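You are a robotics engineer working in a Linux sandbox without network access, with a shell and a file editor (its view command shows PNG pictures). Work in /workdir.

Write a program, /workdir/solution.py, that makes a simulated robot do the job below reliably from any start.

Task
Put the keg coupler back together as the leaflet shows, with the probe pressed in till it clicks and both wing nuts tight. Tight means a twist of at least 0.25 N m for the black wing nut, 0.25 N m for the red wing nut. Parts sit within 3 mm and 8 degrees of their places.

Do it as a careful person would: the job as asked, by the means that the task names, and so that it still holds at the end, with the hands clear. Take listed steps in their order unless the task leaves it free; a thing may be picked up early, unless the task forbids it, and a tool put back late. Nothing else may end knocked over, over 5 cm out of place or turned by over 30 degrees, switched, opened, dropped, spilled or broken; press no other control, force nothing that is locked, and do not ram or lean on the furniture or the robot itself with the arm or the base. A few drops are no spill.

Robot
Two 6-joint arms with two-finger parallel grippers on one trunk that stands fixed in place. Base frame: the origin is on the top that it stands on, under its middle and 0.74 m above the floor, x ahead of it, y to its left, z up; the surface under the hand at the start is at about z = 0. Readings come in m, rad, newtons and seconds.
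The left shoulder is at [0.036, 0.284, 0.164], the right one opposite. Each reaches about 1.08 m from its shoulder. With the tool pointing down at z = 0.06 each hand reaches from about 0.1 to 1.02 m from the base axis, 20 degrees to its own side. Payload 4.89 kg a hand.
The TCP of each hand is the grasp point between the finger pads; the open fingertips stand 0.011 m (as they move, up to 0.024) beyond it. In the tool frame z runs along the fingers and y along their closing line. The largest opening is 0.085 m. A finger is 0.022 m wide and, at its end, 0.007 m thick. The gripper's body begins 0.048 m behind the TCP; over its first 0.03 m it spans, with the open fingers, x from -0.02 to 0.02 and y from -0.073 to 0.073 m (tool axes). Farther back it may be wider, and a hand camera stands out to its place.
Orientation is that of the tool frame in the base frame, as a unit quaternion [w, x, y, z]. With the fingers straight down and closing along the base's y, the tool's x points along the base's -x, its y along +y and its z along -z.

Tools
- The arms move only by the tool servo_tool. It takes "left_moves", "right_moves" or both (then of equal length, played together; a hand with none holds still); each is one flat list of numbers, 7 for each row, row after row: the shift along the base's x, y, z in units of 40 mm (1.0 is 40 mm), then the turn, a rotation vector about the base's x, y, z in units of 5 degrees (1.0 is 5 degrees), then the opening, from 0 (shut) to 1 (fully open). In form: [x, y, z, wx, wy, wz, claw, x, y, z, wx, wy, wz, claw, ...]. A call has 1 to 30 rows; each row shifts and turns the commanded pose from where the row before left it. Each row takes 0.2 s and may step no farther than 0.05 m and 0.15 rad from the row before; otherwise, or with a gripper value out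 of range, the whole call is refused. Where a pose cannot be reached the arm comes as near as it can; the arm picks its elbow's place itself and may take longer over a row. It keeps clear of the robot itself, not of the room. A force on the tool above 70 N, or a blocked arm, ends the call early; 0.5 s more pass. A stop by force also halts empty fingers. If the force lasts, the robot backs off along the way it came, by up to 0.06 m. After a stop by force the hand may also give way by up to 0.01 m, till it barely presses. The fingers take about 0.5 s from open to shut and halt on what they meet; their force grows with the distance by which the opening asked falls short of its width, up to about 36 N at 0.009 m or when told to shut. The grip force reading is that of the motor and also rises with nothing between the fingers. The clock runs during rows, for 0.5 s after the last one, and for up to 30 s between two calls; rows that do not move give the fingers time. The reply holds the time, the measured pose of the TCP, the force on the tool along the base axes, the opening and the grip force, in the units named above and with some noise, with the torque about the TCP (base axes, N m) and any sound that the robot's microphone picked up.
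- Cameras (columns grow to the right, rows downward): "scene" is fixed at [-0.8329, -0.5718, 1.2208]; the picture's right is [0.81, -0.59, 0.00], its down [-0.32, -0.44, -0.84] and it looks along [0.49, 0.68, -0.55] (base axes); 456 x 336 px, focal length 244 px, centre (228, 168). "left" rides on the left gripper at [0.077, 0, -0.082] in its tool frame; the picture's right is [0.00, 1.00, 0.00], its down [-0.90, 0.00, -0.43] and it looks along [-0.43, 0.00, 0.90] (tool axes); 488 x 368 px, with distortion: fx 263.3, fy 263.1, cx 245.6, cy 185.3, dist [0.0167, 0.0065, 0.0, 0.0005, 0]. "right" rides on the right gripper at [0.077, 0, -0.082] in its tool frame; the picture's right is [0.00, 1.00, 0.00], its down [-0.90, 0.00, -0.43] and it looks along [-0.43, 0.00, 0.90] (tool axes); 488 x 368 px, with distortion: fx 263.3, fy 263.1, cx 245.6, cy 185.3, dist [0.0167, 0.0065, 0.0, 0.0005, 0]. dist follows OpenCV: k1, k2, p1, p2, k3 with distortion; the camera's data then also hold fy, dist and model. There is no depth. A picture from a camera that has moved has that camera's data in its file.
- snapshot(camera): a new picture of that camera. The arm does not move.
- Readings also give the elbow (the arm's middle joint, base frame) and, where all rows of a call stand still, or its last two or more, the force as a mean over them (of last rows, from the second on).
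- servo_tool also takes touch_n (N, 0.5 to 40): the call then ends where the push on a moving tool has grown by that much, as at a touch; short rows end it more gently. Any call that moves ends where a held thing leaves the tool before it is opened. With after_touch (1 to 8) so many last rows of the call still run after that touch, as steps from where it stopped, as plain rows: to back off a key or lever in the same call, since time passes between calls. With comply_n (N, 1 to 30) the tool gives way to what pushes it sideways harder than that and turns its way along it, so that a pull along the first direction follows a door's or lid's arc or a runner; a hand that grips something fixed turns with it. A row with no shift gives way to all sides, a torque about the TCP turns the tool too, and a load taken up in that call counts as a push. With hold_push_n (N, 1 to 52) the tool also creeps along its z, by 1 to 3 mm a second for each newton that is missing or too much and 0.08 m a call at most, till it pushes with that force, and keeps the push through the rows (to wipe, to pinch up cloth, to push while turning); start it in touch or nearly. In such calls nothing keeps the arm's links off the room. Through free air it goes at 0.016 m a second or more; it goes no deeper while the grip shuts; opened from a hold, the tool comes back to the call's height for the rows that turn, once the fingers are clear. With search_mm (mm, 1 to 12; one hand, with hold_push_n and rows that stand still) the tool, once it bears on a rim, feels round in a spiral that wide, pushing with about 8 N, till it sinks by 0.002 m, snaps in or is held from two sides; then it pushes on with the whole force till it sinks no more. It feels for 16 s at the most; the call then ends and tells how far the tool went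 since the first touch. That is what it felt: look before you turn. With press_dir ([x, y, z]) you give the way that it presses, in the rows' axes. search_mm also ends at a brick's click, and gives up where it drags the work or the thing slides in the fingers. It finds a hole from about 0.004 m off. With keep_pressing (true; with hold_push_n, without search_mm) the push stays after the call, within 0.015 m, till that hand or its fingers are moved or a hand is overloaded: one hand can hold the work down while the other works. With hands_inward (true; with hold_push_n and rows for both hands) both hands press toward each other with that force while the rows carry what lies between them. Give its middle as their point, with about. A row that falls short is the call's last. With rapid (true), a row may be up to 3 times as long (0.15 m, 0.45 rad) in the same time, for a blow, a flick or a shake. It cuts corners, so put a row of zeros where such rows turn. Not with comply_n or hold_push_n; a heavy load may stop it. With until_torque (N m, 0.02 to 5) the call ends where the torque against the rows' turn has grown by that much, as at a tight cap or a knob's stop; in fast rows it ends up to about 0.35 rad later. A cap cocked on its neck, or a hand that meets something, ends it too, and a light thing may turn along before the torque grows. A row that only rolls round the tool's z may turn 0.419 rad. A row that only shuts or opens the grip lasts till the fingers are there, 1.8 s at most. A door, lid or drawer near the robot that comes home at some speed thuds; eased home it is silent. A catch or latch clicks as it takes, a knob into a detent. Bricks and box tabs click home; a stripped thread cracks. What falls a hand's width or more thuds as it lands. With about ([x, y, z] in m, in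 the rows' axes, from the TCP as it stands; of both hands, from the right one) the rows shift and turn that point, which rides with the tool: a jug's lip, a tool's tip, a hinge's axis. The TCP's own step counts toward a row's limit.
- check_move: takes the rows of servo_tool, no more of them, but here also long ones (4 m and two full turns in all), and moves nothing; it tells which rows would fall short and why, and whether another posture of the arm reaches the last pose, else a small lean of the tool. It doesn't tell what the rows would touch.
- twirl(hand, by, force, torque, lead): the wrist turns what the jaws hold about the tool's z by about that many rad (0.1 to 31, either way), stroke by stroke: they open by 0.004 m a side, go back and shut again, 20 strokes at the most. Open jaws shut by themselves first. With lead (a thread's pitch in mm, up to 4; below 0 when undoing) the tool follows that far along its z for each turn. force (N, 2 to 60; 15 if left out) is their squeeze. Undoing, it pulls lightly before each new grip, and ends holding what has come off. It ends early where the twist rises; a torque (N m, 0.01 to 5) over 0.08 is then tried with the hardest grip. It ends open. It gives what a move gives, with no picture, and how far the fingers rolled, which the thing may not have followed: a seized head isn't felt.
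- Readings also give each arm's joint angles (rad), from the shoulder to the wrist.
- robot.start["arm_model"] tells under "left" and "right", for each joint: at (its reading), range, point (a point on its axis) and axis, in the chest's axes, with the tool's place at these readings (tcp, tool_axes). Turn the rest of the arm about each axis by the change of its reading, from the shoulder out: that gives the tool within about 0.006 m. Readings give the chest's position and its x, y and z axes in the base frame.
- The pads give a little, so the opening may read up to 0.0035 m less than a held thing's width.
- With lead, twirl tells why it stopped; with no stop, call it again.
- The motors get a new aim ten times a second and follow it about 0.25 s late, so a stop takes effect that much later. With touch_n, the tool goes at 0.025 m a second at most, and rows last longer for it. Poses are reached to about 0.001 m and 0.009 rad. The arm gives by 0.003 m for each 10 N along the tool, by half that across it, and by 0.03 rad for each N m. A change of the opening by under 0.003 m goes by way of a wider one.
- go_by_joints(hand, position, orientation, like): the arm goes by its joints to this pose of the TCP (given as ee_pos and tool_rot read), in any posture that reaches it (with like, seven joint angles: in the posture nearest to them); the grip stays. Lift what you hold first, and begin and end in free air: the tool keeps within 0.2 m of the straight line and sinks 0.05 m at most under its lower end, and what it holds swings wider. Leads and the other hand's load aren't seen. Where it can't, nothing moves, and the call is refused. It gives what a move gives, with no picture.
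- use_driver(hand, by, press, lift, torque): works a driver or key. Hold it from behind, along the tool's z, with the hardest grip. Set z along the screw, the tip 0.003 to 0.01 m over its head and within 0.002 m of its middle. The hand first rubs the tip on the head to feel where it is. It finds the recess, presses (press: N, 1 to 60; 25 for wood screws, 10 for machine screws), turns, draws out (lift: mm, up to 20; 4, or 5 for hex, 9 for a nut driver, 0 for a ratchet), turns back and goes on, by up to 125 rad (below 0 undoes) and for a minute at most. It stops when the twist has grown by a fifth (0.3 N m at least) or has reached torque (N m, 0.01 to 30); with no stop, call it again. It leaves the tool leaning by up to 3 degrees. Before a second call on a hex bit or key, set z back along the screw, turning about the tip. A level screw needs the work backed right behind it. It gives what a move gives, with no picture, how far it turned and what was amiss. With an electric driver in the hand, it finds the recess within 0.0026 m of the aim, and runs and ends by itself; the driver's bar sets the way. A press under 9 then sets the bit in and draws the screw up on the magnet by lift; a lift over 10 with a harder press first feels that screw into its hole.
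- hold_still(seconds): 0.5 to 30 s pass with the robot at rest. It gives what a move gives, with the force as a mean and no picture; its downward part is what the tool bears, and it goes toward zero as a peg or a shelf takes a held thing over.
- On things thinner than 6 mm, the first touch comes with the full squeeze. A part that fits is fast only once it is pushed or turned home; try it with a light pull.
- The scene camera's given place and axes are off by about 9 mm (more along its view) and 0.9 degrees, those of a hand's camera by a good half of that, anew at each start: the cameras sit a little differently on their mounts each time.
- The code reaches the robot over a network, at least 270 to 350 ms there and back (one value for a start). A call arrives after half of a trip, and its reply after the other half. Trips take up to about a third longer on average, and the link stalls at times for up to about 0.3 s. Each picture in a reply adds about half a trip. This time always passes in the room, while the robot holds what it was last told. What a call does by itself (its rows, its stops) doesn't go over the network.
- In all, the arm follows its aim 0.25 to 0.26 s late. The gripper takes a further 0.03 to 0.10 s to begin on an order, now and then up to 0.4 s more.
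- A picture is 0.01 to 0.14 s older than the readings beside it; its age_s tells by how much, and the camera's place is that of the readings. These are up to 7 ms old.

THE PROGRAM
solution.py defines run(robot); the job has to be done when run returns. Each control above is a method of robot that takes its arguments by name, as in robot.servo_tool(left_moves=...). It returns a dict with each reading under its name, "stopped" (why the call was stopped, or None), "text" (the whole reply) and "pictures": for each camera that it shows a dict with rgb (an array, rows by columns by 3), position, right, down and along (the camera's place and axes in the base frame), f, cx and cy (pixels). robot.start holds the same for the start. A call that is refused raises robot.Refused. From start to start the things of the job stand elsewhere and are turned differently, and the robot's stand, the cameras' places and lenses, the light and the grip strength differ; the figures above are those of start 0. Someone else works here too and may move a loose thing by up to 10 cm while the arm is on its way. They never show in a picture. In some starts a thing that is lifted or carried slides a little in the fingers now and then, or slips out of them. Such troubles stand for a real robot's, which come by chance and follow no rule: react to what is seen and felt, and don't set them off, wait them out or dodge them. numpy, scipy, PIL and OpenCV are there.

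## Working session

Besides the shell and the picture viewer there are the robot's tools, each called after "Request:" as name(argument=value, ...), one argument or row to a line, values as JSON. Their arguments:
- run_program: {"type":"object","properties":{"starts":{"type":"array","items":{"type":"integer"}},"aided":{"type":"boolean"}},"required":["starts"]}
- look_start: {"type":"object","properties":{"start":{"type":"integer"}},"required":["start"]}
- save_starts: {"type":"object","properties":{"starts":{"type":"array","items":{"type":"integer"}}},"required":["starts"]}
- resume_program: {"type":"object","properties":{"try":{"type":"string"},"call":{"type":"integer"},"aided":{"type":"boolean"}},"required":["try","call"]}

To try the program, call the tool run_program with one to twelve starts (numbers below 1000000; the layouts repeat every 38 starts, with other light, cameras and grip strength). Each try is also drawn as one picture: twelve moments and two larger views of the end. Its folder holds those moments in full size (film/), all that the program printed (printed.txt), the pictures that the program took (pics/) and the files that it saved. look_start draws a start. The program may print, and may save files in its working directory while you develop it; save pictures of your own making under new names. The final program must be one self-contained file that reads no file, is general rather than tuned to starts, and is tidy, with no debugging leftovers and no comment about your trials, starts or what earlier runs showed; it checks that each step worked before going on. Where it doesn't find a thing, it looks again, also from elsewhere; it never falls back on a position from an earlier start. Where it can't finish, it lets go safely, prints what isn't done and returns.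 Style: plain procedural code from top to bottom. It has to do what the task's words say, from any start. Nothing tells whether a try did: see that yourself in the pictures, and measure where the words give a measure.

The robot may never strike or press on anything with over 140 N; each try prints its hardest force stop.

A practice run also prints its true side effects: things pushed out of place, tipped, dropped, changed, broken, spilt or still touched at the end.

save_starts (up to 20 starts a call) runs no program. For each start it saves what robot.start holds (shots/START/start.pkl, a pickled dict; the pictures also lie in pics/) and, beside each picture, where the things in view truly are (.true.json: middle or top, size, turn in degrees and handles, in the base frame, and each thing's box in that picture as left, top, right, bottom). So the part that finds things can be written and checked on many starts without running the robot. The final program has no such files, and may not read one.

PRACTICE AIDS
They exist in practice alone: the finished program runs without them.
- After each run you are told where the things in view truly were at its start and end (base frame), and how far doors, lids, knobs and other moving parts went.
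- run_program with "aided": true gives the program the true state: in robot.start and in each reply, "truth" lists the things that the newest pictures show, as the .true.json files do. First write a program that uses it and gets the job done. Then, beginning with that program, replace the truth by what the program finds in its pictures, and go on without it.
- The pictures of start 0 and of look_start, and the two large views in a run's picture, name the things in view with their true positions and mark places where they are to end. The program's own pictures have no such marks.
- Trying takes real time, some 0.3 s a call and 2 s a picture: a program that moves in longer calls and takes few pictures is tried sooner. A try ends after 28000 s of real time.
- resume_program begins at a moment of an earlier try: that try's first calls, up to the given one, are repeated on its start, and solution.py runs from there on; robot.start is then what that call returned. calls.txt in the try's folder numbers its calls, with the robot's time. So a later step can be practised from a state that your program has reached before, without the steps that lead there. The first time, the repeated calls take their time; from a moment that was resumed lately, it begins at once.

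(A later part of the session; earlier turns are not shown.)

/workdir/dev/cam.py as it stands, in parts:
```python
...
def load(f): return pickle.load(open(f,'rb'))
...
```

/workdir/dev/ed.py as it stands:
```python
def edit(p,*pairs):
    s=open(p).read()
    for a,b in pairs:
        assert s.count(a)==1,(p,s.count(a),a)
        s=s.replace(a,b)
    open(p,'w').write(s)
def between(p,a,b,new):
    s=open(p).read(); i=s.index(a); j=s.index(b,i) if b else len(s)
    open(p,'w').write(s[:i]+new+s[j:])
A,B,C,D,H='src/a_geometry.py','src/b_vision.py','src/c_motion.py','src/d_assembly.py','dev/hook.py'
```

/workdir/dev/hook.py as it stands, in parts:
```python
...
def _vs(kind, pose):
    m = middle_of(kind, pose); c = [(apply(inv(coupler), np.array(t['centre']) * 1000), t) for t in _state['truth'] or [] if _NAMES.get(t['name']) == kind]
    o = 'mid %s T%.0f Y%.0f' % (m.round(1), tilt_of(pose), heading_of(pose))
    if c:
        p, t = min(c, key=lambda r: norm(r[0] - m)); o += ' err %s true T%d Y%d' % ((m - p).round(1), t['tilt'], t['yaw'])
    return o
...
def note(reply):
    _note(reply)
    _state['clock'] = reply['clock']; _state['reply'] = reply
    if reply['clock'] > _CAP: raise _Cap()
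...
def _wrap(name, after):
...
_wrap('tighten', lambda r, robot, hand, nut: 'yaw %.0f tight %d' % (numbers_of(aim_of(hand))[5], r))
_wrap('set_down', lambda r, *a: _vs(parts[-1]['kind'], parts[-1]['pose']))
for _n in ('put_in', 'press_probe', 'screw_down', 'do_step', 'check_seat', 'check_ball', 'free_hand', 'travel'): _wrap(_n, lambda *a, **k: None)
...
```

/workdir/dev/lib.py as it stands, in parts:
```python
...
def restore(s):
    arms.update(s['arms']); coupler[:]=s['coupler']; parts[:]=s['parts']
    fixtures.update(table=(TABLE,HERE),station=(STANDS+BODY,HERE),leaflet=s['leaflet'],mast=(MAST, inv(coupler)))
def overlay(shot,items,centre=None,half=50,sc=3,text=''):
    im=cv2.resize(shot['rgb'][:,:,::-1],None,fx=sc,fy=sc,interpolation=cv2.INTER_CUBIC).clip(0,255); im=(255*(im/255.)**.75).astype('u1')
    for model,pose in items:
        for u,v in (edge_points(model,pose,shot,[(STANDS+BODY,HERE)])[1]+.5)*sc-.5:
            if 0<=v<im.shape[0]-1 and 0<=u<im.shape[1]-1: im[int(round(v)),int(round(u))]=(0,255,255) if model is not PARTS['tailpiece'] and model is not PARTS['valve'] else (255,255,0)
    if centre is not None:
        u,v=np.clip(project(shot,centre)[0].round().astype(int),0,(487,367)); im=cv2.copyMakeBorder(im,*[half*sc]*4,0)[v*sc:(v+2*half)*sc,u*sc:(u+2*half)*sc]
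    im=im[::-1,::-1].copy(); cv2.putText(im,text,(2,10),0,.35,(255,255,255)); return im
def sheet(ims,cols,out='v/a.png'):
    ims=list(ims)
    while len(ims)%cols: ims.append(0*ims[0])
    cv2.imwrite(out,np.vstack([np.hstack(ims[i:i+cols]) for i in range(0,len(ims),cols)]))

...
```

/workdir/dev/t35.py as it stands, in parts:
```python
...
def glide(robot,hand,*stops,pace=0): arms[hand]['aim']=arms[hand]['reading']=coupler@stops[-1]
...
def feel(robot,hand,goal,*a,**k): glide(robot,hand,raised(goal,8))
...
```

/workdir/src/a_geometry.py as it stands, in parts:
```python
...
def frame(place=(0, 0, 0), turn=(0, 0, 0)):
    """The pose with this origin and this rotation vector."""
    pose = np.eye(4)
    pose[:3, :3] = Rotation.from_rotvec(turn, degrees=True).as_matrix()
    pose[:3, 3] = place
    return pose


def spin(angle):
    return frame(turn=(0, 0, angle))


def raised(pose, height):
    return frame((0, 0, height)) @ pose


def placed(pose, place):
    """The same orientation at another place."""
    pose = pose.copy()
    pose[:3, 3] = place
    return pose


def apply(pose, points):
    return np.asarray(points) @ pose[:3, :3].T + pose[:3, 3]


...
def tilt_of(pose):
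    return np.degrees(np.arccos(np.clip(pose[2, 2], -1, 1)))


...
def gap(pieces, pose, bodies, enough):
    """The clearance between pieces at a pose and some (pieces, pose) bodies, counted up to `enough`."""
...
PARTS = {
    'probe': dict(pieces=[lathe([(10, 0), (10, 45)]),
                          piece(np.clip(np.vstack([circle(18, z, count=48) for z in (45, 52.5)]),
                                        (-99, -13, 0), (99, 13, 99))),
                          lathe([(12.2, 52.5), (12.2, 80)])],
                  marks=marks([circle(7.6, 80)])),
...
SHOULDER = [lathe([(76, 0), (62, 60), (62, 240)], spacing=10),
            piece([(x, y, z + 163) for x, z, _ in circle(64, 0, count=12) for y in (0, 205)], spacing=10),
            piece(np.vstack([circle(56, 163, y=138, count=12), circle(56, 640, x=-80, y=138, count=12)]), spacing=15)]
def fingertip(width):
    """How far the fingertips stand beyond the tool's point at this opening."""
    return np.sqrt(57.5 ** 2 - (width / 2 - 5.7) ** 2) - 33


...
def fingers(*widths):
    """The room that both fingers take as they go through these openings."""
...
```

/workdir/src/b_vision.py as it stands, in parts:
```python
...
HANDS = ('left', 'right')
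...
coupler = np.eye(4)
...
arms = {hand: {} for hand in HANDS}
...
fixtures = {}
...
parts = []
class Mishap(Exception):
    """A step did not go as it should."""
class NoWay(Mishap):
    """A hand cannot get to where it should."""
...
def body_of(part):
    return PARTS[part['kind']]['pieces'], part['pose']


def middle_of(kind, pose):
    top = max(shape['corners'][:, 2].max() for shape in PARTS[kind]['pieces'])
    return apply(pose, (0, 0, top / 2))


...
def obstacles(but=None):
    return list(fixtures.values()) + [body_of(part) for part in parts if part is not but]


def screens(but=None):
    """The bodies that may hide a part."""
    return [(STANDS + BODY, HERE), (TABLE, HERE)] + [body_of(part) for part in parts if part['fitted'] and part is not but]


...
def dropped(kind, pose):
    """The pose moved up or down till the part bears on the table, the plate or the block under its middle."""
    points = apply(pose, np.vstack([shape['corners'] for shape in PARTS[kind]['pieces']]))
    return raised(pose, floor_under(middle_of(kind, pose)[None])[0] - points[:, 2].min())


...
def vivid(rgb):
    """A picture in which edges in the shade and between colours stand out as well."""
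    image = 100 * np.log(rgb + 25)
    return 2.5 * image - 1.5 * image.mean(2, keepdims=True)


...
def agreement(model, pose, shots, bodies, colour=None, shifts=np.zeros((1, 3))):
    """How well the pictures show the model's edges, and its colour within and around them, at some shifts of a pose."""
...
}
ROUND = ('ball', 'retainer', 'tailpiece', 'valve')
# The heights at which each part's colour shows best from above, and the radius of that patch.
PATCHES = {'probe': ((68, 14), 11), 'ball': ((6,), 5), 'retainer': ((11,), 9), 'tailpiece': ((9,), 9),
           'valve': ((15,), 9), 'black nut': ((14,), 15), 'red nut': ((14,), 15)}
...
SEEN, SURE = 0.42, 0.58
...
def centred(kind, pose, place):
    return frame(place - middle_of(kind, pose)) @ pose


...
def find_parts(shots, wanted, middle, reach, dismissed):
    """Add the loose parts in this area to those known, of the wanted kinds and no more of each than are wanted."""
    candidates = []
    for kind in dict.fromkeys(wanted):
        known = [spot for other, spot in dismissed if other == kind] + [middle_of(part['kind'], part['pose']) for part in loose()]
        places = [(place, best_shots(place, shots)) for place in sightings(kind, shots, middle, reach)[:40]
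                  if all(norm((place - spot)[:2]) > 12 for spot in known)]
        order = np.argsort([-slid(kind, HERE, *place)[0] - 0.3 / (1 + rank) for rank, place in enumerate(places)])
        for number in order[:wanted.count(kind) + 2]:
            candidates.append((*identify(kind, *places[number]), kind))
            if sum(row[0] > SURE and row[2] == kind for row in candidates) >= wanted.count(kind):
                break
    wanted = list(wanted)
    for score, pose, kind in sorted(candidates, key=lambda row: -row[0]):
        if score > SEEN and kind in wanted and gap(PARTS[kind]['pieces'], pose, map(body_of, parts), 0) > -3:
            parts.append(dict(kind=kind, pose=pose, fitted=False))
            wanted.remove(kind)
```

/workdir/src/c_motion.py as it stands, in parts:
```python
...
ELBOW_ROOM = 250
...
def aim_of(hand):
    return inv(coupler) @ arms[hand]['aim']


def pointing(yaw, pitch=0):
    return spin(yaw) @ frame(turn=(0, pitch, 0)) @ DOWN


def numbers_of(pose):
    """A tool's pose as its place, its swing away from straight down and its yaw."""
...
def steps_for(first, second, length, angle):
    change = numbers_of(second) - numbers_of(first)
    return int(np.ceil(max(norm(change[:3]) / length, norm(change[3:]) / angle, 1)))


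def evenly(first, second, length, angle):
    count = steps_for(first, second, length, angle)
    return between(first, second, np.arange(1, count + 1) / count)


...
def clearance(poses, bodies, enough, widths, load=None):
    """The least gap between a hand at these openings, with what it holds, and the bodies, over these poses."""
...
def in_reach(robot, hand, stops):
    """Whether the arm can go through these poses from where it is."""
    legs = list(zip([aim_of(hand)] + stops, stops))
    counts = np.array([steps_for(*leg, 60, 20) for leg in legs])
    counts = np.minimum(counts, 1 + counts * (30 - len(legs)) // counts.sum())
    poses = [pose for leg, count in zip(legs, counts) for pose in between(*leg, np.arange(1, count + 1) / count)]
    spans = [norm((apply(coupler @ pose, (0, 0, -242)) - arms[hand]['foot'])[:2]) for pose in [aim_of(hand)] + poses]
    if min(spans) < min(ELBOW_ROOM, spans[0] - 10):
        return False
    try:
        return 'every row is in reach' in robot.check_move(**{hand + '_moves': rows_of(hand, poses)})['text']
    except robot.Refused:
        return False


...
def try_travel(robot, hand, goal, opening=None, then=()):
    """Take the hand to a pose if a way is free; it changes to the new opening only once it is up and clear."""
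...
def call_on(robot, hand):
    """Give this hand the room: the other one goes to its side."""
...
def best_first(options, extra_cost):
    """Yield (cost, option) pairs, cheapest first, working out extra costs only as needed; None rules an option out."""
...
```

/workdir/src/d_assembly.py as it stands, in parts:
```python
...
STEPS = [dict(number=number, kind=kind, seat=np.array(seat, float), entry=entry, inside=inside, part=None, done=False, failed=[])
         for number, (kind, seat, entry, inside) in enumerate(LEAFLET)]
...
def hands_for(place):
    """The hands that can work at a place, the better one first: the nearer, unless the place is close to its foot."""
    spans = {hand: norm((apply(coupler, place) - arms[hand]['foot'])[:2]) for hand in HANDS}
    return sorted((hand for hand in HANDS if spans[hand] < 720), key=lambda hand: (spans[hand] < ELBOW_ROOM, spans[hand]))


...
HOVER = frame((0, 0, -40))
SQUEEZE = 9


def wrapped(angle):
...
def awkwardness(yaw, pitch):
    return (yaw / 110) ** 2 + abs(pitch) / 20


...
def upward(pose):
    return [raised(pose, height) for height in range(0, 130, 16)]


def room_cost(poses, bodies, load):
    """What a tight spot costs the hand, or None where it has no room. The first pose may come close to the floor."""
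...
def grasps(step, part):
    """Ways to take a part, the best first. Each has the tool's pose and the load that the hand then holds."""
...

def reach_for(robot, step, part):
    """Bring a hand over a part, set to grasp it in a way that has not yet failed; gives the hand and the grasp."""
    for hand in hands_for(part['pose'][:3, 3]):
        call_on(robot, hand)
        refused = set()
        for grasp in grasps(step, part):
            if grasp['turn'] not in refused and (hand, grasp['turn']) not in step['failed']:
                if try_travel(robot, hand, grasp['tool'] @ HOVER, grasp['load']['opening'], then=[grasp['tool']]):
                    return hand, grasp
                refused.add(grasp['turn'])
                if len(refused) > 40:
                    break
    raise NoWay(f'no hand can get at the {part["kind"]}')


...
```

Request:
run_program(
  starts=[6,8,9,17,18,11,12,14,19,7],
  aided=true,
)

```text
start 6: the program ran to its end; ended at 1111 s after 589 calls; force stops 0; side effects: none; picture: runs/029_start6/film.png
truly, at the start (base frame, m): black wing nut middle [0.176, 0.039, 0.012], turned 135.0 degrees; red wing nut middle [0.108, -0.059, 0.012], turned -180.0 degrees; leaflet middle [0.508, 0.134, 0.133], turned -97.0 degrees; spirit level middle [0.8, 0.05, 0.046], turned 90.0 degrees
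truly, at the end (base frame, m): brass tailpiece middle [0.265, 0.112, 0.101], turned 51.0 degrees; brass tailpiece middle [0.265, 0.042, 0.145], turned -102.0 degrees; coupler probe middle [0.265, 0.04, 0.086], turned 87.0 degrees; black wing nut middle [0.265, 0.041, 0.129], turned 154.0 degrees; red wing nut middle [0.265, 0.112, 0.085], turned 99.0 degrees; leaflet middle [0.508, 0.134, 0.133], turned -97.0 degrees
the retainer has to be taken in another grip
The coupler is back together.

start 8: the program ran to its end; ended at 1179 s after 626 calls; force stops 0; side effects: none; picture: runs/029_start8/film.png
truly, at the start (base frame, m): leaflet middle [0.517, 0.101, 0.133], turned -93.0 degrees; spirit level middle [0.8, 0.0, 0.046], turned 90.0 degrees
truly, at the end (base frame, m): brass tailpiece middle [0.266, -0.009, 0.145], turned -13.0 degrees; brass tailpiece middle [0.265, 0.062, 0.101], turned 134.0 degrees; coupler probe middle [0.265, -0.01, 0.086], turned -93.0 degrees; black wing nut middle [0.265, -0.009, 0.129], turned 155.0 degrees; red wing nut middle [0.265, 0.062, 0.085], turned 39.0 degrees; leaflet middle [0.517, 0.101, 0.133], turned -93.0 degrees
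the tailpiece has to be taken in another grip
The coupler is back together.

start 9: the program ran to its end; ended at 927 s after 1973 calls; force stops 0; side effects: none; picture: runs/029_start9/film.png
truly, at the start (base frame, m): coupler probe middle [0.404, -0.31, 0.04], turned 140.0 degrees; black wing nut middle [0.307, 0.129, 0.012], turned -77.0 degrees; leaflet middle [0.48, 0.083, 0.133], turned -98.0 degrees; spirit level middle [0.75, 0.05, 0.046], turned 90.0 degrees
truly, at the end (base frame, m): check ball middle [0.216, 0.041, 0.106], turned 137.0 degrees; ball retainer middle [0.1, 0.018, 0.008], turned 30.0 degrees; brass tailpiece middle [0.276, -0.03, 0.018], turned 8.0 degrees; gas check valve middle [0.062, 0.069, 0.011], turned -77.0 degrees; brass tailpiece middle [0.139, 0.009, 0.018], turned 80.0 degrees; coupler probe middle [0.215, 0.04, 0.086], turned 91.0 degrees; black wing nut middle [0.307, 0.129, 0.012], turned -77.0 degrees; red wing nut middle [0.137, 0.211, 0.012], turned -9.0 degrees; leaflet middle [0.48, 0.083, 0.133], turned -98.0 degrees
the left hand has no view of the place
the left hand has no view of the place
the left hand has no view of the place
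the left hand has no view of the place
the left hand has no view of the place
the left hand has no view of the place
the left hand has no view of the place
the left hand has no view of the place
the left hand has no view of the place
the left hand has no view of the place
the left hand has no view of the place
the left hand has no view of the place
the left hand has no view of the place
the left hand has no view of the place
the left hand has no view of the place
the left hand has no view of the place
the left hand has no view of the place
the left hand has no view of the place
the left hand has no view of the place
the left hand has no view of the place
the left hand has no view of the place
the left hand has no view of the place
the left hand has no view of the place
the left hand has no view of the place
Not done: ball, retainer, tailpiece, black nut, valve, tailpiece, red nut

start 17: the program ran to its end; ended at 1049 s after 576 calls; force stops 0; side effects: none; picture: runs/029_start17/film.png
truly, at the start (base frame, m): ball retainer middle [0.413, -0.065, 0.008], turned 100.0 degrees; gas check valve middle [0.385, -0.062, 0.007], turned -127.0 degrees; black wing nut middle [0.423, -0.32, 0.012], turned -148.0 degrees; leaflet middle [0.592, -0.005, 0.133], turned -87.0 degrees
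truly, at the end (base frame, m): brass tailpiece middle [0.316, -0.058, 0.145], turned -19.0 degrees; brass tailpiece middle [0.315, 0.012, 0.101], turned 134.0 degrees; coupler probe middle [0.315, -0.06, 0.086], turned -93.0 degrees; black wing nut middle [0.315, -0.059, 0.129], turned 157.0 degrees; red wing nut middle [0.315, 0.012, 0.085], turned -79.0 degrees; leaflet middle [0.592, -0.005, 0.133], turned -87.0 degrees
the red nut is no longer where it was
The coupler is back together.

start 18: the program ran to its end; ended at 1158 s after 581 calls; force stops 0; side effects: none; picture: runs/029_start18/film.png
truly, at the start (base frame, m): coupler probe middle [0.431, -0.038, 0.04], turned 155.0 degrees; leaflet middle [0.589, 0.012, 0.133], turned -84.0 degrees; spirit level middle [0.85, 0.05, 0.046], turned 90.0 degrees
truly, at the end (base frame, m): brass tailpiece middle [0.315, 0.041, 0.145], turned -143.0 degrees; brass tailpiece middle [0.316, 0.112, 0.101], turned 75.0 degrees; coupler probe middle [0.315, 0.04, 0.086], turned 87.0 degrees; black wing nut middle [0.315, 0.041, 0.129], turned -22.0 degrees; red wing nut middle [0.315, 0.112, 0.085], turned -76.0 degrees; leaflet middle [0.589, 0.012, 0.133], turned -84.0 degrees
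the tailpiece has to be taken in another grip
The coupler is back together.

start 11: the program ran to its end; ended at 835 s after 465 calls; force stops 0; side effects: cp tail beer is still touched; picture: runs/029_start11/film.png
truly, at the start (base frame, m): ball retainer middle [0.321, -0.164, 0.008], turned -81.0 degrees; gas check valve middle [0.348, 0.199, 0.011], turned 95.0 degrees; coupler probe middle [0.068, -0.099, 0.04], turned 68.0 degrees; black wing nut middle [0.382, -0.119, 0.012], turned 129.0 degrees; red wing nut middle [0.13, 0.103, 0.012], turned -141.0 degrees; leaflet middle [0.552, 0.086, 0.133], turned -93.0 degrees
truly, at the end (base frame, m): brass tailpiece middle [0.226, -0.298, 0.038], turned -127.0 degrees; black wing nut middle [0.265, 0.091, 0.129], turned 154.0 degrees; red wing nut middle [0.13, 0.103, 0.012], turned -141.0 degrees; leaflet middle [0.552, 0.086, 0.133], turned -93.0 degrees
the tailpiece is no longer where it was
the tailpiece has to be taken in another grip
CRASH ^
Refused: row 9 steps farther than a row can; nothing moved

start 12: the program ran to its end; ended at 1220 s after 636 calls; force stops 0; side effects: none; picture: runs/029_start12/film.png
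truly, at the start (base frame, m): leaflet middle [0.478, 0.102, 0.133], turned -85.0 degrees; spirit level middle [0.75, 0.05, 0.046], turned 90.0 degrees
truly, at the end (base frame, m): brass tailpiece middle [0.216, 0.042, 0.145], turned 45.0 degrees; brass tailpiece middle [0.215, 0.113, 0.101], turned 108.0 degrees; coupler probe middle [0.215, 0.04, 0.086], turned -93.0 degrees; black wing nut middle [0.215, 0.041, 0.129], turned 155.0 degrees; red wing nut middle [0.215, 0.112, 0.085], turned -169.0 degrees; leaflet middle [0.478, 0.102, 0.133], turned -85.0 degrees
the tailpiece is no longer where it was
no hand can get at the tailpiece
the tailpiece has to be taken in another grip
The coupler is back together.

start 14: the program ran to its end; ended at 1065 s after 549 calls; force stops 0; side effects: none; picture: runs/029_start14/film.png
truly, at the start (base frame, m): brass tailpiece middle [0.409, -0.108, 0.018], turned -160.0 degrees; leaflet middle [0.584, -0.038, 0.133], turned -97.0 degrees; spirit level middle [0.85, 0.05, 0.046], turned 90.0 degrees
truly, at the end (base frame, m): brass tailpiece middle [0.315, 0.112, 0.101], turned -161.0 degrees; brass tailpiece middle [0.315, 0.041, 0.145], turned -142.0 degrees; coupler probe middle [0.315, 0.04, 0.086], turned 87.0 degrees; black wing nut middle [0.315, 0.041, 0.129], turned 156.0 degrees; red wing nut middle [0.315, 0.112, 0.085], turned 100.0 degrees; leaflet middle [0.584, -0.038, 0.133], turned -97.0 degrees
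The coupler is back together.

start 19: the program ran to its end; ended at 1093 s after 555 calls; force stops 0; side effects: none; picture: runs/029_start19/film.png
truly, at the start (base frame, m): coupler probe middle [0.317, -0.014, 0.04], turned 97.0 degrees; leaflet middle [0.53, 0.113, 0.133], turned -85.0 degrees; spirit level middle [0.8, 0.1, 0.046], turned 90.0 degrees
truly, at the end (base frame, m): brass tailpiece middle [0.265, 0.092, 0.145], turned -97.0 degrees; brass tailpiece middle [0.265, 0.163, 0.101], turned 161.0 degrees; coupler probe middle [0.265, 0.09, 0.086], turned 87.0 degrees; black wing nut middle [0.265, 0.091, 0.129], turned 156.0 degrees; red wing nut middle [0.265, 0.162, 0.085], turned -170.0 degrees; leaflet middle [0.53, 0.113, 0.133], turned -85.0 degrees
The coupler is back together.

start 7: the program ran to its end; ended at 1118 s after 591 calls; force stops 0; side effects: none; picture: runs/029_start7/film.png
truly, at the start (base frame, m): brass tailpiece middle [0.398, 0.004, 0.018], turned -20.0 degrees; black wing nut middle [0.402, 0.129, 0.012], turned -160.0 degrees; leaflet middle [0.572, 0.07, 0.133], turned -94.0 degrees
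truly, at the end (base frame, m): brass tailpiece middle [0.315, 0.042, 0.145], turned -39.0 degrees; brass tailpiece middle [0.315, 0.112, 0.101], turned 92.0 degrees; coupler probe middle [0.315, 0.04, 0.086], turned 87.0 degrees; black wing nut middle [0.315, 0.041, 0.129], turned 140.0 degrees; red wing nut middle [0.315, 0.112, 0.085], turned -78.0 degrees; leaflet middle [0.572, 0.07, 0.133], turned -94.0 degrees
The coupler is back together.
```

```bash
cd /workdir; tail -n +8 runs/029_start9/log.txt | cut -c1-150 | head -12; echo; tail -n 42 runs/029_start11/log.txt | cut -c1-150; echo; grep -A14 "no longer" runs/029_start12/log.txt | cut -c1-150
```

```text
 171 seen_on_seat s18 ok 0.64 foot 65.7 mid [  0.    0.  105.7] T0 Y88 err [ 1.1  0.5 -0.3] true T1 Y89
 191 servo [34]  asked tcp [  1.4  -0.5 124. ] F[ 0. -1.  2.] T-0.03 w24.5 ['heard: snap']
 216 locate ball s21 0.64 mid [ -33.9 -297.4    5.9] T0 Y0 err [-0.   0.1 -0.1] true T0 Y167 known 8 real 387
 231 reach_for left yaw -180 pitch -15 open 24 held [ 7.   0.  20.5]
 244 pick_up w12.0 g32 held [ 6.3  0.  27.3]
 262 regard_load s23 0.31 held [ 5.8  0.  28.3] yaw 150 mid [  0.4  -0.3 152.9] T0 Y150 err [-0.5  0.2 -1.1] true T15 Y137
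 268 servo [3]  asked foot [ -0.8   0.7 122.2] F[-0. -1.  1.] T0.01 w12.0 []
 271 MISHAP in check_ball : the left hand has no view of the place s23
 271 MISHAP in do_step : the left hand has no view of the place s23
 271 MISHAP in do_step : the left hand has no view of the place s23
 271 MISHAP in do_step : the left hand has no view of the place s23
 271 MISHAP in do_step : the left hand has no view of the place s23


Traceback (most recent call last):
  File "solution.py", line 1715, in run
    try: _run(robot)
         ~~~~^^^^^^^
  File "solution.py", line 1641, in run
    assemble(robot)
    ~~~~~~~~^^^^^^^
  File "solution.py", line 1623, in assemble
    free_hand(robot, hand, left[0])
    ~~~~~~~~~^^^^^^^^^^^^^^^^^^^^^^
  File "solution.py", line 1684, in g
    try: r = f(*a, **k)
             ~^^^^^^^^^
  File "solution.py", line 1586, in free_hand
    set_down(robot, hand)
    ~~~~~~~~^^^^^^^^^^^^^
  File "solution.py", line 1684, in g
    try: r = f(*a, **k)
             ~^^^^^^^^^
  File "solution.py", line 1321, in set_down
    if try_travel(robot, hand, raised(tool, 20), then=[tool]):
       ~~~~~~~~~~^^^^^^^^^^^^^^^^^^^^^^^^^^^^^^^^^^^^^^^^^^^^
  File "solution.py", line 869, in try_travel
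    glide(robot, hand, *way, pace=30 if arm['load'] else 48)
    ~~~~~^^^^^^^^^^^^^^^^^^^^^^^^^^^^^^^^^^^^^^^^^^^^^^^^^^^
  File "solution.py", line 789, in glide
    stopped = poses and servo(robot, hand, poses)['stopped']
                        ~~~~~^^^^^^^^^^^^^^^^^^^^
  File "solution.py", line 1684, in g
    try: r = f(*a, **k)
             ~^^^^^^^^^
  File "solution.py", line 759, in servo
    reply = robot.servo_tool(**{hand + '_moves': rows[first:first + 210]}, **options)
Refused: row 9 steps farther than a row can; nothing moved

 816 END real 990 6

 345 MISHAP in pick_up : the tailpiece is no longer where it was s32
 357 seen_on_seat s34 ok 0.71 foot 115.0 mid [  0.    0.  122.5] T0 Y0 err [ 0.1  0.3 -0.5] true T0 Y162
 396 locate tailpiece s40 0.71 mid [ 49.  -30.5  23.5] T0 Y0 err [ 0.  -0.2  0.5] true T0 Y64 known 8 real 563
 406 reach_for left yaw 15 pitch 0 open 22 held [ 3.5  0.  17.5]
 419 pick_up w10.7 g19 held [ 3.9  0.  43.7]
 424 regard_load s42 0.63 held [ 3.7 -0.  43.9] yaw 0 mid [  0.1  -0.3 170.1] T1 Y-15 err [0.2 0.  0.1] true T1 Y49
 429 servo [3]  asked foot [  0.4   0.8 126.5] F[ 0. -0. -0.] T0.01 w10.7 []
 434 seen_on_seat s43 ok 0.66 foot 126.6 mid [  0.    0.  145.1] T0 Y0 err [ 0.1 -0.7  0.1] true T0 Y49
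 451 locate black nut s45 0.61 mid [-132.9 -163.    12. ] T0 Y154 err [-0.1 -0.5 -0. ] true T0 Y153 known 8 real 618
 460 reach_for right yaw -26 pitch 0 open 46 held [-0.   0.  17.4]
 473 pick_up w34.0 g20 held [ 0.4  0.  28.1]
 479 regard_load s47 0.57 held [-0.1 -0.1 29. ] yaw 0 mid [  2.   -1.5 196.8] T3 Y179 err [ 1.1 -0.2 -1.2] true T0 Y179
 489 servo [3]  asked foot [ -0.4  -0.3 124.2] F[0. 1. 1.] T-0.02 w34.0 []
 494 seen_on_seat s48 ok 0.54 foot 121.9 mid [  0.    0.  133.9] T0 Y-1 err [ 0.1  0.3 -0.1] true T0 Y179
 519 stroke 165..-105 ended -105 snug 0
```

```bash
cd /workdir && grep -A6 -B2 "no longer" runs/029_start11/log.txt | cut -c1-150; echo; grep -A14 -B2 "no hand can" runs/029_start12/log.txt | cut -c1-150; echo; for s in 6 8 18; do grep -A9 -B3 "another grip" runs/029_start$s/log.txt | cut -c1-150; echo; done; grep -A4 "locate valve" runs/029_start17/log.txt | cut -c1-150; grep -h END runs/029*/log.txt | tr '\n' ';'
```

```text
 681 locate tailpiece s54 0.65 mid [  -1.3 -407.7   18.5] T0 Y0 err [-0.2  0.4  0.5] true T0 Y-117 known 8 real 843
 697 reach_for right yaw 0 pitch 15 open 22 held [-0.   0.  17.5]
 699 MISHAP in pick_up : the tailpiece is no longer where it was s55
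 713 seen_on_seat s57 ok 0.70 foot 65.5 mid [ 0. 72. 76.] T0 Y0 err [ 0.2  0.2 -0. ] true T0 Y92
 771 locate tailpiece s63 0.49 mid [ -64.  -374.7    8.6] T101 Y153 err [0.1 0.5 0.6] true T101 Y-125 known 8 real 918
 803 reach_for right yaw -27 pitch 45 open 22 held [-3.5 -0.  22. ]
 816 pick_up w10.3 g33 held [14.7 -0.  33.5]
 816 MISHAP in put_in : the tailpiece has to be taken in another grip s64
 816 Traceback (most recent call last):

 719 seen_on_seat s61 ok 0.67 foot 65.5 mid [ 0. 72. 76.] T0 Y-0 err [ 0.2  0.3 -0. ] true T0 Y155
 739 locate tailpiece s63 0.47 mid [147.  312.7   7.5] T102 Y32 err [-0.4 -0.2 -0.5] true T101 Y115 known 8 real 962
 739 MISHAP in reach_for : no hand can get at the tailpiece s63
 750 seen_on_seat s65 ok 0.69 foot 65.5 mid [ 0. 72. 76.] T0 Y-0 err [ 0.2  0.3 -0. ] true T0 Y155
 765 locate tailpiece s67 0.47 mid [147.2 312.6   8.2] T102 Y32 err [-0.2 -0.3  0.2] true T101 Y115 known 8 real 988
 779 reach_for left yaw 32 pitch -15 open 17 held [ 0. -0. 22.]
 792 pick_up w10.5 g20 held [-27.6  -0.   23.8]
 792 MISHAP in put_in : the tailpiece has to be taken in another grip s68
 802 servo [3]  asked foot [129.5 323.6   0.3] F[-0.  0.  1.] T0.00 w10.5 []
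 806 set_down mid [124.9 319.   17.6] T20 Y-135 err [-22.5   6.1   9.6] true T101 Y115
 820 seen_on_seat s70 ok 0.69 foot 65.5 mid [ 0. 72. 76.] T0 Y-0 err [ 0.2  0.3 -0. ] true T0 Y155
 833 locate tailpiece s72 0.71 mid [124.5 318.8  17.3] T23 Y-137 err [ 0.1 -0.1 -0.7] true T23 Y151 known 8 real 1050
 843 reach_for left yaw 43 pitch 0 open 22 held [ 0.  -0.  17.5]
 856 pick_up w10.5 g19 held [-9.9 -0.  37.5]
 863 regard_load s74 0.62 held [-9.   0.  36.3] yaw -0 mid [ -0.5  72.3 129. ] T1 Y-180 err [-0.3 -0.4  1. ] true T1 Y109
 868 servo [3]  asked foot [-0.5 72.5 83.5] F[ 0.  0. -0.] T-0.01 w10.5 []
 873 seen_on_seat s75 ok 0.61 foot 84.1 mid [  0.   72.  102.6] T0 Y0 err [ 0.2 -0.7  1.6] true T0 Y108

 281 locate retainer s26 0.54 mid [ 76.9 -51.5   7.8] T72 Y31 err [ 0.1  0.7 -0.2] true T73 Y-93 known 8 real 446
 292 reach_for right yaw 31 pitch 15 open 33 held [ 0.   0.  19.8]
 304 pick_up w19.3 g38 held [11.1 -0.  27. ]
 304 MISHAP in put_in : the retainer has to be taken in another grip s27
 315 servo [3]  asked foot [  75.3 -122.     1.7] F[ 0. -0.  1.] T0.01 w19.3 []
 318 set_down mid [  75.3 -120.5    9. ] T11 Y90 err [ -1.5 -68.3   1. ] true T73 Y-93
 349 locate retainer s31 0.77 mid [  75.3 -123.3    7.5] T0 Y0 err [ 0.5 -0.2 -0.5] true T0 Y-68 known 8 real 503
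 357 reach_for right yaw 0 pitch 0 open 33 held [ 0.   0.  19.8]
 370 pick_up w19.7 g38 held [ 0.3 -0.  33.1]
 375 regard_load s33 0.67 held [-0.4  0.  32.7] yaw 0 mid [  0.5  -0.2 155.7] T2 Y-0 err [ 0.7 -0.  -0.3] true T1 Y-69
 381 servo [3]  asked foot [  0.4   0.2 117.7] F[0. 0. 0.] T0.01 w19.7 []
 386 seen_on_seat s34 ok 0.71 foot 115.9 mid [  0.    0.  123.4] T0 Y0 err [0.2 0.2 0.4] true T0 Y-71
 402 locate tailpiece s36 0.61 mid [-17.2 299.2  18.5] T0 Y0 err [-0.  -0.6  0.5] true T0 Y-99 known 8 real 557

 734 locate tailpiece s68 0.45 mid [ 54.9 230.9   6.5] T100 Y176 err [ 0.4  1.1 -1.5] true T101 Y76 known 8 real 863
 746 reach_for left yaw -4 pitch 25 open 22 held [-7. -0. 22.]
 760 pick_up w10.3 g43 held [17.8 -0.  30.5]
 760 MISHAP in put_in : the tailpiece has to be taken in another grip s69
 771 servo [3]  asked foot [ 69.4 204.1   1.5] F[ 0.  0. -0.] T0.01 w10.3 []
 775 set_down mid [ 75.5 210.2  17.9] T28 Y45 err [ 20.9 -19.6   9.9] true T101 Y76
 787 seen_on_seat s71 ok 0.69 foot 65.8 mid [ 0.  72.  76.3] T0 Y-0 err [0.4 0.2 0.3] true T0 Y-132
 799 locate tailpiece s73 0.59 mid [ 72.8 208.   18.1] T24 Y45 err [0.2 0.3 0.1] true T23 Y176 known 8 real 921
 806 reach_for left yaw 45 pitch 0 open 22 held [ 0.  -0.  17.5]
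 819 pick_up w10.5 g41 held [ 8.  -0.  37.8]
 826 regard_load s75 0.49 held [ 7.1  0.1 39.6] yaw -0 mid [  0.1  72.1 126.2] T3 Y-1 err [ 0.5  0.3 -0.8] true T1 Y134
 832 servo [3]  asked foot [ 0.8 72.  82.1] F[ 1. -0.  0.] T0.03 w10.5 []
 837 seen_on_seat s76 ok 0.59 foot 83.0 mid [  0.   72.  101.5] T0 Y-0 err [0.4 0.2 0.5] true T0 Y134

 706 locate tailpiece s56 0.73 mid [-82.2 -57.1   8.2] T100 Y-1 err [0.  0.1 0.2] true T101 Y92 known 8 real 884
 716 reach_for right yaw -1 pitch -15 open 22 held [-0. -0. 22.]
 729 pick_up w10.5 g27 held [-21.9  -0.   24.3]
 729 MISHAP in put_in : the tailpiece has to be taken in another grip s57
 740 servo [3]  asked foot [-131.4 -124.5    0.9] F[ 0. -0.  1.] T-0.04 w10.5 []
 744 set_down mid [-135.7 -120.2   18.3] T19 Y135 err [-53.4 -63.   10.3] true T101 Y92
 759 seen_on_seat s59 ok 0.68 foot 65.9 mid [ 0.  72.  76.4] T0 Y-0 err [0.2 0.2 0.4] true T0 Y171
 775 locate tailpiece s61 0.74 mid [-136.3 -119.6   17.6] T23 Y135 err [-0.  -0.5 -0.4] true T23 Y31 known 8 real 946
 786 reach_for right yaw -45 pitch 0 open 22 held [-0.  -0.  17.5]
 799 pick_up w10.3 g27 held [-10.4   0.   38.1]
 807 regard_load s63 0.66 held [-10.   -0.   37.6] yaw -0 mid [ -1.8  73.5 127.9] T1 Y180 err [ 0.5 -0.3 -0.1] true T1 Y75
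 812 servo [3]  asked foot [-0.2 72.9 82.4] F[-0.  0.  1.] T0.01 w10.3 []
 818 seen_on_seat s64 ok 0.63 foot 83.0 mid [  0.   72.  101.5] T0 Y0 err [ 0.2 -0.8  0.5] true T0 Y75

 585 locate valve s51 0.49 mid [69.9 -1.7  8.1] T72 Y-76 err [0.2 0.6 1.1] true T70 Y-127 known 8 real 798
 595 reach_for right yaw -76 pitch 45 open 33 held [-7.  -0.  21.8]
 608 pick_up w19.7 g20 held [ 1.7  0.  37.6]
 616 regard_load s53 0.61 held [ 0.8 -0.  37.9] yaw -0 mid [  0.1  71.7 113.6] T4 Y0 err [-0.6 -0.1  0.6] true T3 Y-22
 622 servo [3]  asked foot [-0.6 71.8 69.3] F[-1. -0.  1.] T-0.01 w19.7 []
 816 END real 990 6;1220 END real 1413 8;1064 END real 1259 8;1049 END real 1225 8;1158 END real 1281 8;1093 END real 1307 8;1111 END real 1261 8;1118 END real 1184 8;1178 END real 1258 8; 927 END real 1515 1;
```

```bash
cd /workdir && python - <<'E'
import glob,re,collections
R=collections.defaultdict(list);L=collections.defaultdict(list)
for f in glob.glob('runs/02[6-9]_*/log.txt'):
    k=None
    for l in open(f):
        m=re.search(r'locate (\D+) s\d+ ([\d.]+) .*? T(\d+)',l)
        if m: k=m[1]; L[k+(' lying' if int(m[3])>40 else '')].append(float(m[2]))
        m=re.search(r'regard_load s\d+ ([\d.]+)',l)
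        if m: R[k].append(float(m[1]))
for n,D in (('locate',L),('regard',R)):
    for k,v in D.items(): v=sorted(v); print(n,k,len(v),v[:4],v[len(v)//2])
E
cat > dev/t36.py <<'E'
exec(open('dev/lib.py').read())
ims=[]
for d,ns in (('029_start8',(67,68)),('029_start12',(62,63)),('029_start11',(62,63)),('029_start18',(55,56)),('029_start17',(50,51)),('029_start6',(25,26))):
    def ld(n):
        s=pickle.load(open('runs/%s/s%03d.pkl'%(d,n),'rb')); s['rgb']=s['rgb'].astype('f'); s['vivid']=vivid(s['rgb']); return s
    nxt=ld(ns[1]+1); 
    if not [p for p in nxt['parts'] if tilt_of(p['pose'])>40]: nxt=ld(ns[1]+2)
    restore(nxt); p=[p for p in parts if tilt_of(p['pose'])>40][0]
    for n in ns:
        s=ld(n); a=agreement(PARTS[p['kind']],p['pose'],[s],screens(),p['kind'])[:,0].round(2)
        ims.append(overlay(s,[(PARTS[p['kind']],p['pose'])],middle_of(p['kind'],p['pose']),half=32,sc=4,text='%s %d %s'%(d[-2:],n,a)))
sheet(ims,4)
E
python dev/t36.py
```

```text
locate probe 22 [0.61, 0.63, 0.65, 0.65] 0.71
locate ball 20 [0.56, 0.61, 0.62, 0.62] 0.71
locate retainer 19 [0.72, 0.73, 0.73, 0.73] 0.76
locate tailpiece 36 [0.52, 0.53, 0.54, 0.57] 0.66
locate black nut 19 [0.56, 0.6, 0.61, 0.61] 0.63
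locate valve 17 [0.57, 0.68, 0.72, 0.72] 0.75
locate tailpiece lying 22 [0.45, 0.47, 0.47, 0.48] 0.53
locate red nut 15 [0.69, 0.7, 0.7, 0.7] 0.72
locate valve lying 3 [0.49, 0.6, 0.66] 0.6
locate retainer lying 17 [0.51, 0.52, 0.52, 0.52] 0.53
regard probe 21 [0.51, 0.54, 0.54, 0.54] 0.57
regard ball 20 [0.31, 0.33, 0.34, 0.37] 0.46
regard retainer 18 [0.6, 0.62, 0.62, 0.62] 0.65
regard tailpiece 32 [0.47, 0.48, 0.49, 0.49] 0.6
regard black nut 18 [0.53, 0.53, 0.54, 0.54] 0.57
regard valve 16 [0.56, 0.61, 0.61, 0.61] 0.65
regard red nut 14 [0.55, 0.59, 0.6, 0.6] 0.63
```

View /workdir/v/a.png

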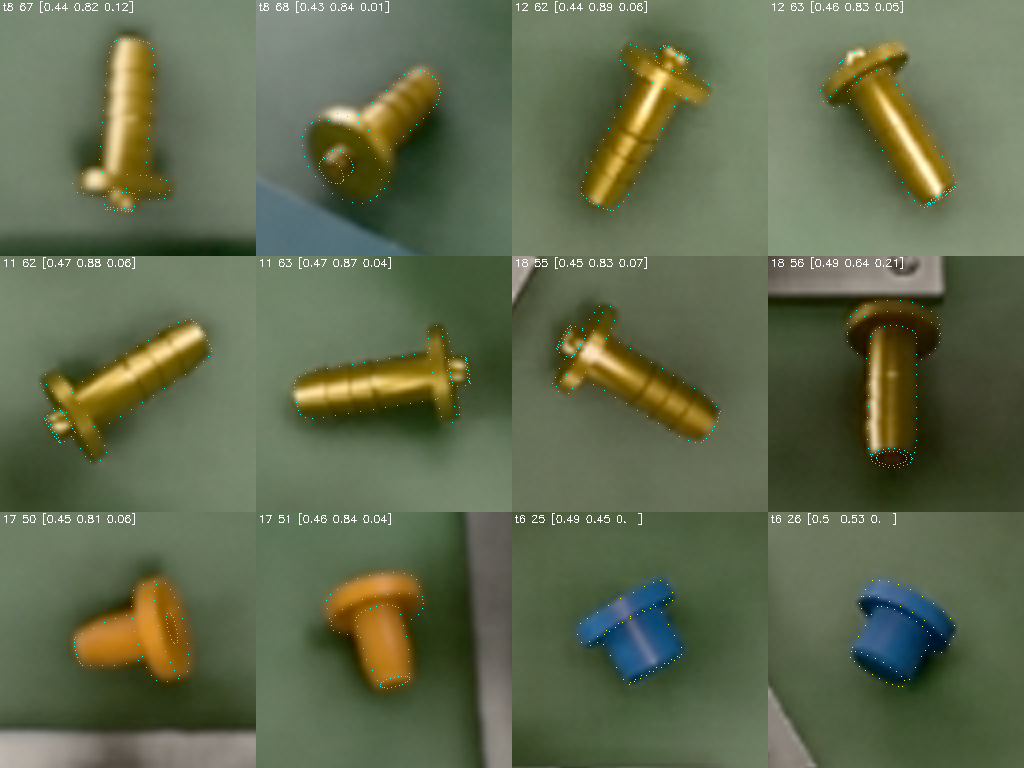

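```bash
cd /workdir && cat > /tmp/e1.py <<'E'
exec(open('dev/ed.py').read())
edit(B,("""        if score > SEEN and kind in wanted and""","""        if score > SEEN * (0.8 if kind in BRIGHT else 1) and kind in wanted and"""),
("ROUND = ('ball', 'retainer', 'tailpiece', 'valve')\n","ROUND = ('ball', 'retainer', 'tailpiece', 'valve')\nBRIGHT = ('retainer', 'tailpiece', 'valve', 'red nut')\n"))
edit(C,("norm(change[3:]) / angle, 1)))","(norm(change[3:5]) + abs(change[5])) / angle, 1)))"),
("""        reply = robot.servo_tool(**{hand + '_moves': rows[first:first + 210]}, **options)
""","""        try:
            reply = robot.servo_tool(**{hand + '_moves': rows[first:first + 210]}, **options)
        except robot.Refused as refusal:
            note(robot.hold_still(seconds=0.5))
            arm['aim'] = arm['reading']
            raise Mishap(f'the {hand} hand refused a move: {refusal}') from refusal
"""),
("""    if min(spans) < min(ELBOW_ROOM, spans[0] - 10):
        return False""","""    if min(spans) < min(ELBOW_ROOM, spans[0] - 10) or abs(numbers_of(stops[-1])[5]) > 172:
        return False"""))
E
python /tmp/e1.py; cat > dev/t37.py <<'E'
# Monte Carlo: share of random places at which no grasp exists
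exec(open('dev/lib.py').read())
from multiprocessing import Pool
def job(a):
    d,seed=a; rng=np.random.default_rng(seed)
    s=pickle.load(open('runs/%s/s020.pkl'%d,'rb')); restore(s); out=[]
    for kind,si,tilt in (('probe',0,0),('ball',1,0),('retainer',2,0),('retainer',2,71),('tailpiece',3,0),('tailpiece',3,101),('black nut',4,0),('valve',5,68),('probe',0,90)):
        parts[:]=[dict(kind=s['kind'],pose=placed(spin(90 if s['kind']=='probe' else 0),s['seat']),fitted=True) for s in STEPS[:si]]
        for h in HANDS: arms[h].update(load=None)
        while 1:
            p=apply(inv(coupler),(rng.uniform(50,450),rng.uniform(-400,400),0))
            pose=dropped(kind,centred(kind,spin(rng.uniform(0,360))@frame(turn=(0,tilt,0))@spin(90 if kind=='probe' else 0),p))
            g=gap(PARTS[kind]['pieces'],raised(pose,3.1),obstacles()[1:],60); 
            if g>3 and min(norm((apply(coupler,p)-arms[h]['foot'])[:2]) for h in HANDS)>110: break
        part=dict(kind=kind,pose=pose,fitted=False); parts.append(part); t=time.time(); ok=False
        for hand in hands_for(p):
            other=HANDS[hand=='left']
            fixtures['other arm']=SHOULDER, inv(coupler) @ frame(arms[other]['foot']) @ np.diag((1, 1 if hand == 'left' else -1, 1, 1))
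            for gr in grasps(STEPS[si],part):
                if abs(gr['turn'][0])<172 and min(norm((apply(coupler@q,(0,0,-242))-arms[hand]['foot'])[:2]) for q in (gr['tool'],gr['tool']@HOVER))>250: ok=True; break
            if ok: break
        fixtures.pop('other arm')
        near=min(((gap(PARTS[kind]['pieces'],raised(pose,3.1),[b],80),n) for n,b in fixtures.items() if n!='table'))
        out.append((kind,tilt,ok,p[:2].round(),near,time.time()-t))
    return out
if __name__=='__main__':
    import collections
    R=sum(Pool(8).map(job,[('029_start%d'%n,n*100+k) for n in (6,8,9,17,18,11,12,14,19,7) for k in range(int(sys.argv[1]))],1),[])
    C=collections.Counter((r[0],r[1],r[2]) for r in R); print({k[:2]:v for k,v in C.items() if not k[2]},len(R)//9,'max t',max(r[5] for r in R))
    for r in R:
        if not r[2]: print(r[0],r[1],r[3],r[4][1],round(r[4][0]),end=' | ')
E
nproc; time OMP_NUM_THREADS=1 python dev/t37.py 8
```

```text
2
Still running in the background as job /tmp/bash_jobs.1000/45367504d5bf (pid 7179).
```

```bash
cd /workdir; J=/tmp/bash_jobs.1000/45367504d5bf; cat $J/rc 2>/dev/null; cat $J/stdout $J/stderr; ps aux | grep -c "[t]37.py"; grep -n "BRIGHT" src/*.py | head
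```

```text
0
2
{('retainer', 71): 13, ('valve', 68): 8, ('tailpiece', 101): 12, ('probe', 90): 6, ('retainer', 0): 1, ('ball', 0): 3, ('black nut', 0): 1, ('tailpiece', 0): 1} 80 max t 192.09199786186218
retainer 71 [139. 184.] leaflet 10 | valve 68 [-32.  90.] station 3 | retainer 71 [36. 79.] station 3 | tailpiece 101 [-147.  -41.] mast 56 | probe 90 [-38. -43.] station 3 | probe 90 [  49. -265.] station 7 | retainer 71 [119.  -6.] leaflet 8 | probe 90 [-103.  331.] station 55 | valve 68 [ 3. 46.] station 3 | probe 90 [-23.  76.] station 3 | tailpiece 101 [30. 95.] station 3 | retainer 71 [143.  98.] leaflet 5 | retainer 71 [ -41. -161.] station 6 | tailpiece 101 [-57. 303.] station 29 | tailpiece 101 [-96. 279.] station 64 | tailpiece 101 [  23. -120.] station 15 | tailpiece 101 [  14. -100.] station 9 | tailpiece 101 [ -42. -289.] station 6 | valve 68 [39. 36.] station 3 | retainer 0 [ 11. -48.] station 3 | retainer 71 [134. 197.] leaflet 13 | retainer 71 [-258.  -74.] mast 7 | valve 68 [  49. -102.] station 13 | ball 0 [ 12. -51.] station 3 | retainer 71 [ -51. -101.] station 17 | retainer 71 [ 46. -91.] station 11 | retainer 71 [-3. 79.] station 3 | black nut 0 [15. 52.] station 3 | valve 68 [ 21. -88.] station 5 | tailpiece 101 [146.  31.] leaflet 15 | tailpiece 101 [-115. -347.] station 60 | tailpiece 101 [-143.   -2.] mast 12 | probe 90 [-197. -326.] leaflet 80 | valve 68 [-235.  -40.] mast 15 | retainer 71 [ 6. 68.] station 3 | valve 68 [-197.  -97.] mast 4 | tailpiece 0 [  1. -52.] station 3 | ball 0 [-14.  42.] station 3 | tailpiece 101 [149. -88.] leaflet 21 | probe 90 [ 47. 220.] station 7 | retainer 71 [ 43. 234.] station 11 | valve 68 [86. 32.] station 19 | ball 0 [152. 106.] leaflet 6 | tailpiece 101 [-195.  -88.] mast 5 | retainer 71 [46. 13.] station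 3 | 
real	16m20.486s
user	31m7.522s
sys	0m1.192s
0
src/b_vision.py:303:BRIGHT = ('retainer', 'tailpiece', 'valve', 'red nut')
src/b_vision.py:459:        if score > SEEN * (0.8 if kind in BRIGHT else 1) and kind in wanted and gap(PARTS[kind]['pieces'], pose, map(body_of, parts), 0) > -3:
```

```bash
cd /workdir && cat > /tmp/e1.py <<'E'
exec(open('dev/ed.py').read())
edit(D,("def reach_for(robot, step, part):",'''def nudges(part):
    """Straight ways, as (start, end), along which the shut fingertips push a part into the open, the best first."""
    pieces, pose = body_of(part)
    bodies = obstacles(part)
    middle = middle_of(part['kind'], pose)
    outline = apply(pose, np.vstack([shape['corners'] for shape in pieces])) - middle
    tips = np.vstack([shape['corners'] for shape in fingers(0)[::4]])
    tips = tips[tips[:, 2] > fingertip(0) - 7]
    options = []
    for heading in range(0, 360, 20):
        way = spin(heading)[:3, 0]
        moved = [frame(length * way + (0, 0, 2.5)) @ pose for length in range(5, NUDGE + 1, 5)]
        if all(gap(pieces, there, bodies, 0) > -1 for there in moved):
            x, y, _ = apply(coupler, moved[-1][:3, 3])
            cost = np.hypot(x - 280, abs(y) - 180) / 25 - gap(pieces, moved[-1], [fixtures[name] for name in fixtures if name != 'table'], 40) / 8
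            for yaw, pitch in itertools.product(range(-165, 166, 15), (0, -15, 15, -30, 30, 45)):
                turned = apply(pointing(yaw, pitch), tips)
                low = turned[turned[:, 2] < turned[:, 2].min() + 9].mean(0)
                back = (turned @ way).max() - low @ way - (outline @ way).min() + 3
                place = middle - low - back * way
                place[2] = middle[2] + outline[:, 2].min() + 2.5 - turned[:, 2].min()
                start = placed(pointing(yaw, pitch), place)
                options.append((cost + awkwardness(yaw, pitch) / 2, (start, frame(NUDGE * way) @ start)))

    def extra_cost(push):
        if clearance(upward(push[0]), [body_of(part)], 1, (0,)) < 1 or clearance(evenly(*push, 8, 8), bodies, 1.5, (0,)) < 1.5:
            return None
        costs = [room_cost(upward(tool), bodies, dict(width=0, opening=0)) for tool in push]
        return None if None in costs else sum(costs)

    return (push for _, push in best_first(options, extra_cost))


def nudge(robot, part):
    """Push a part that cannot be grasped a little way into the open."""
    for hand in hands_for(part['pose'][:3, 3]):
        call_on(robot, hand)
        for start, end in itertools.islice(nudges(part), 150):
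            if try_travel(robot, hand, raised(start, 50), 0, then=[start, end]):
                if not feel(robot, hand, start, 4, step=4)['stopped']:
                    feel(robot, hand, end, 5, step=3)
                part['pose'] = frame((aim_of(hand) - start)[:3, 3] * (1, 1, 0)) @ part['pose']
                back = between(aim_of(hand), start, [0.15])[0]
                glide(robot, hand, back, raised(back, 50), pace=15)
                return


def reach_for(robot, step, part):'''),
("""    raise NoWay(f'no hand can get at the {part["kind"]}')""","""    nudge(robot, part)
    raise NoWay(f'no hand could get at the {part["kind"]} where it lay')"""),
("SQUEEZE = 9\n","SQUEEZE = 9\nNUDGE = 40\n"))
edit(H,("_wrap('set_down',","_wrap('nudge', lambda r, robot, part: _vs(part['kind'], part['pose']) + ' ' + str([numbers_of(aim_of(h)).round() for h in HANDS]))\n_wrap('set_down',"))
E
python /tmp/e1.py; cat > dev/t38.py <<'E'
exec(open('dev/lib.py').read())
rng=np.random.default_rng(0)
for d,kind,tilt,xy in ((6,'retainer',71,(139,184)),(6,'tailpiece',101,(-147,-41)),(6,'retainer',71,(-41,-161)),(6,'tailpiece',101,(23,-120)),(6,'tailpiece',101,(-96,279)),(6,'tailpiece',101,(14,-100)),(6,'ball',0,(12,-51)),(6,'valve',68,(21,-88)),(6,'valve',68,(-197,-97)),(12,'tailpiece',101,(147,313)),(6,'probe',90,(49,-265)),(6,'retainer',71,(43,234))):
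    s=pickle.load(open('runs/029_start%d/s020.pkl'%d,'rb')); restore(s); fixtures.pop('other arm',None)
    pose=dropped(kind,centred(kind,spin(rng.uniform(0,360))@frame(turn=(0,tilt,0))@spin(90 if kind=='probe' else 0),np.array((*xy,0.))))
    part=dict(kind=kind,pose=pose,fitted=False); parts[:]=[part]; t=time.time()
    p=next(nudges(part),None)
    print(kind,xy,'%.1fs'%(time.time()-t),p and (numbers_of(p[0]).round(),(p[1]-p[0])[:2,3].round()))
E
timeout 500 python dev/t38.py
```

```text
retainer (139, 184) 2.1s (array([140., 211.,  29.,   0., -15.,   0.]), array([ -7., -39.]))
tailpiece (-147, -41) 0.6s (array([-162.,   -9.,   29.,    4.,   14.,  -15.]), array([ 20., -35.]))
retainer (-41, -161) 1.8s (array([ -46., -133.,   27.,    0.,   -0.,    0.]), array([  7., -39.]))
tailpiece (23, -120) 5.3s None
tailpiece (-96, 279) 0.3s (array([-115.,  312.,   27.,    0.,   -0.,    0.]), array([ 20., -35.]))
tailpiece (14, -100) 3.7s None
ball (12, -51) 4.2s None
valve (21, -88) 3.4s None
valve (-197, -97) 1.6s (array([-230., -112.,   29.,   14.,   -4.,   75.]), array([38., 14.]))
tailpiece (147, 313) 0.6s (array([170., 305.,  29., -15., -26., -30.]), array([-38.,  14.]))
probe (49, -265) 1.6s (array([  39., -322.,   27.,    0.,   -0.,    0.]), array([ 7., 39.]))
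retainer (43, 234) 1.2s (array([ 38., 261.,  27.,   0.,  -0.,   0.]), array([  7., -39.]))
```

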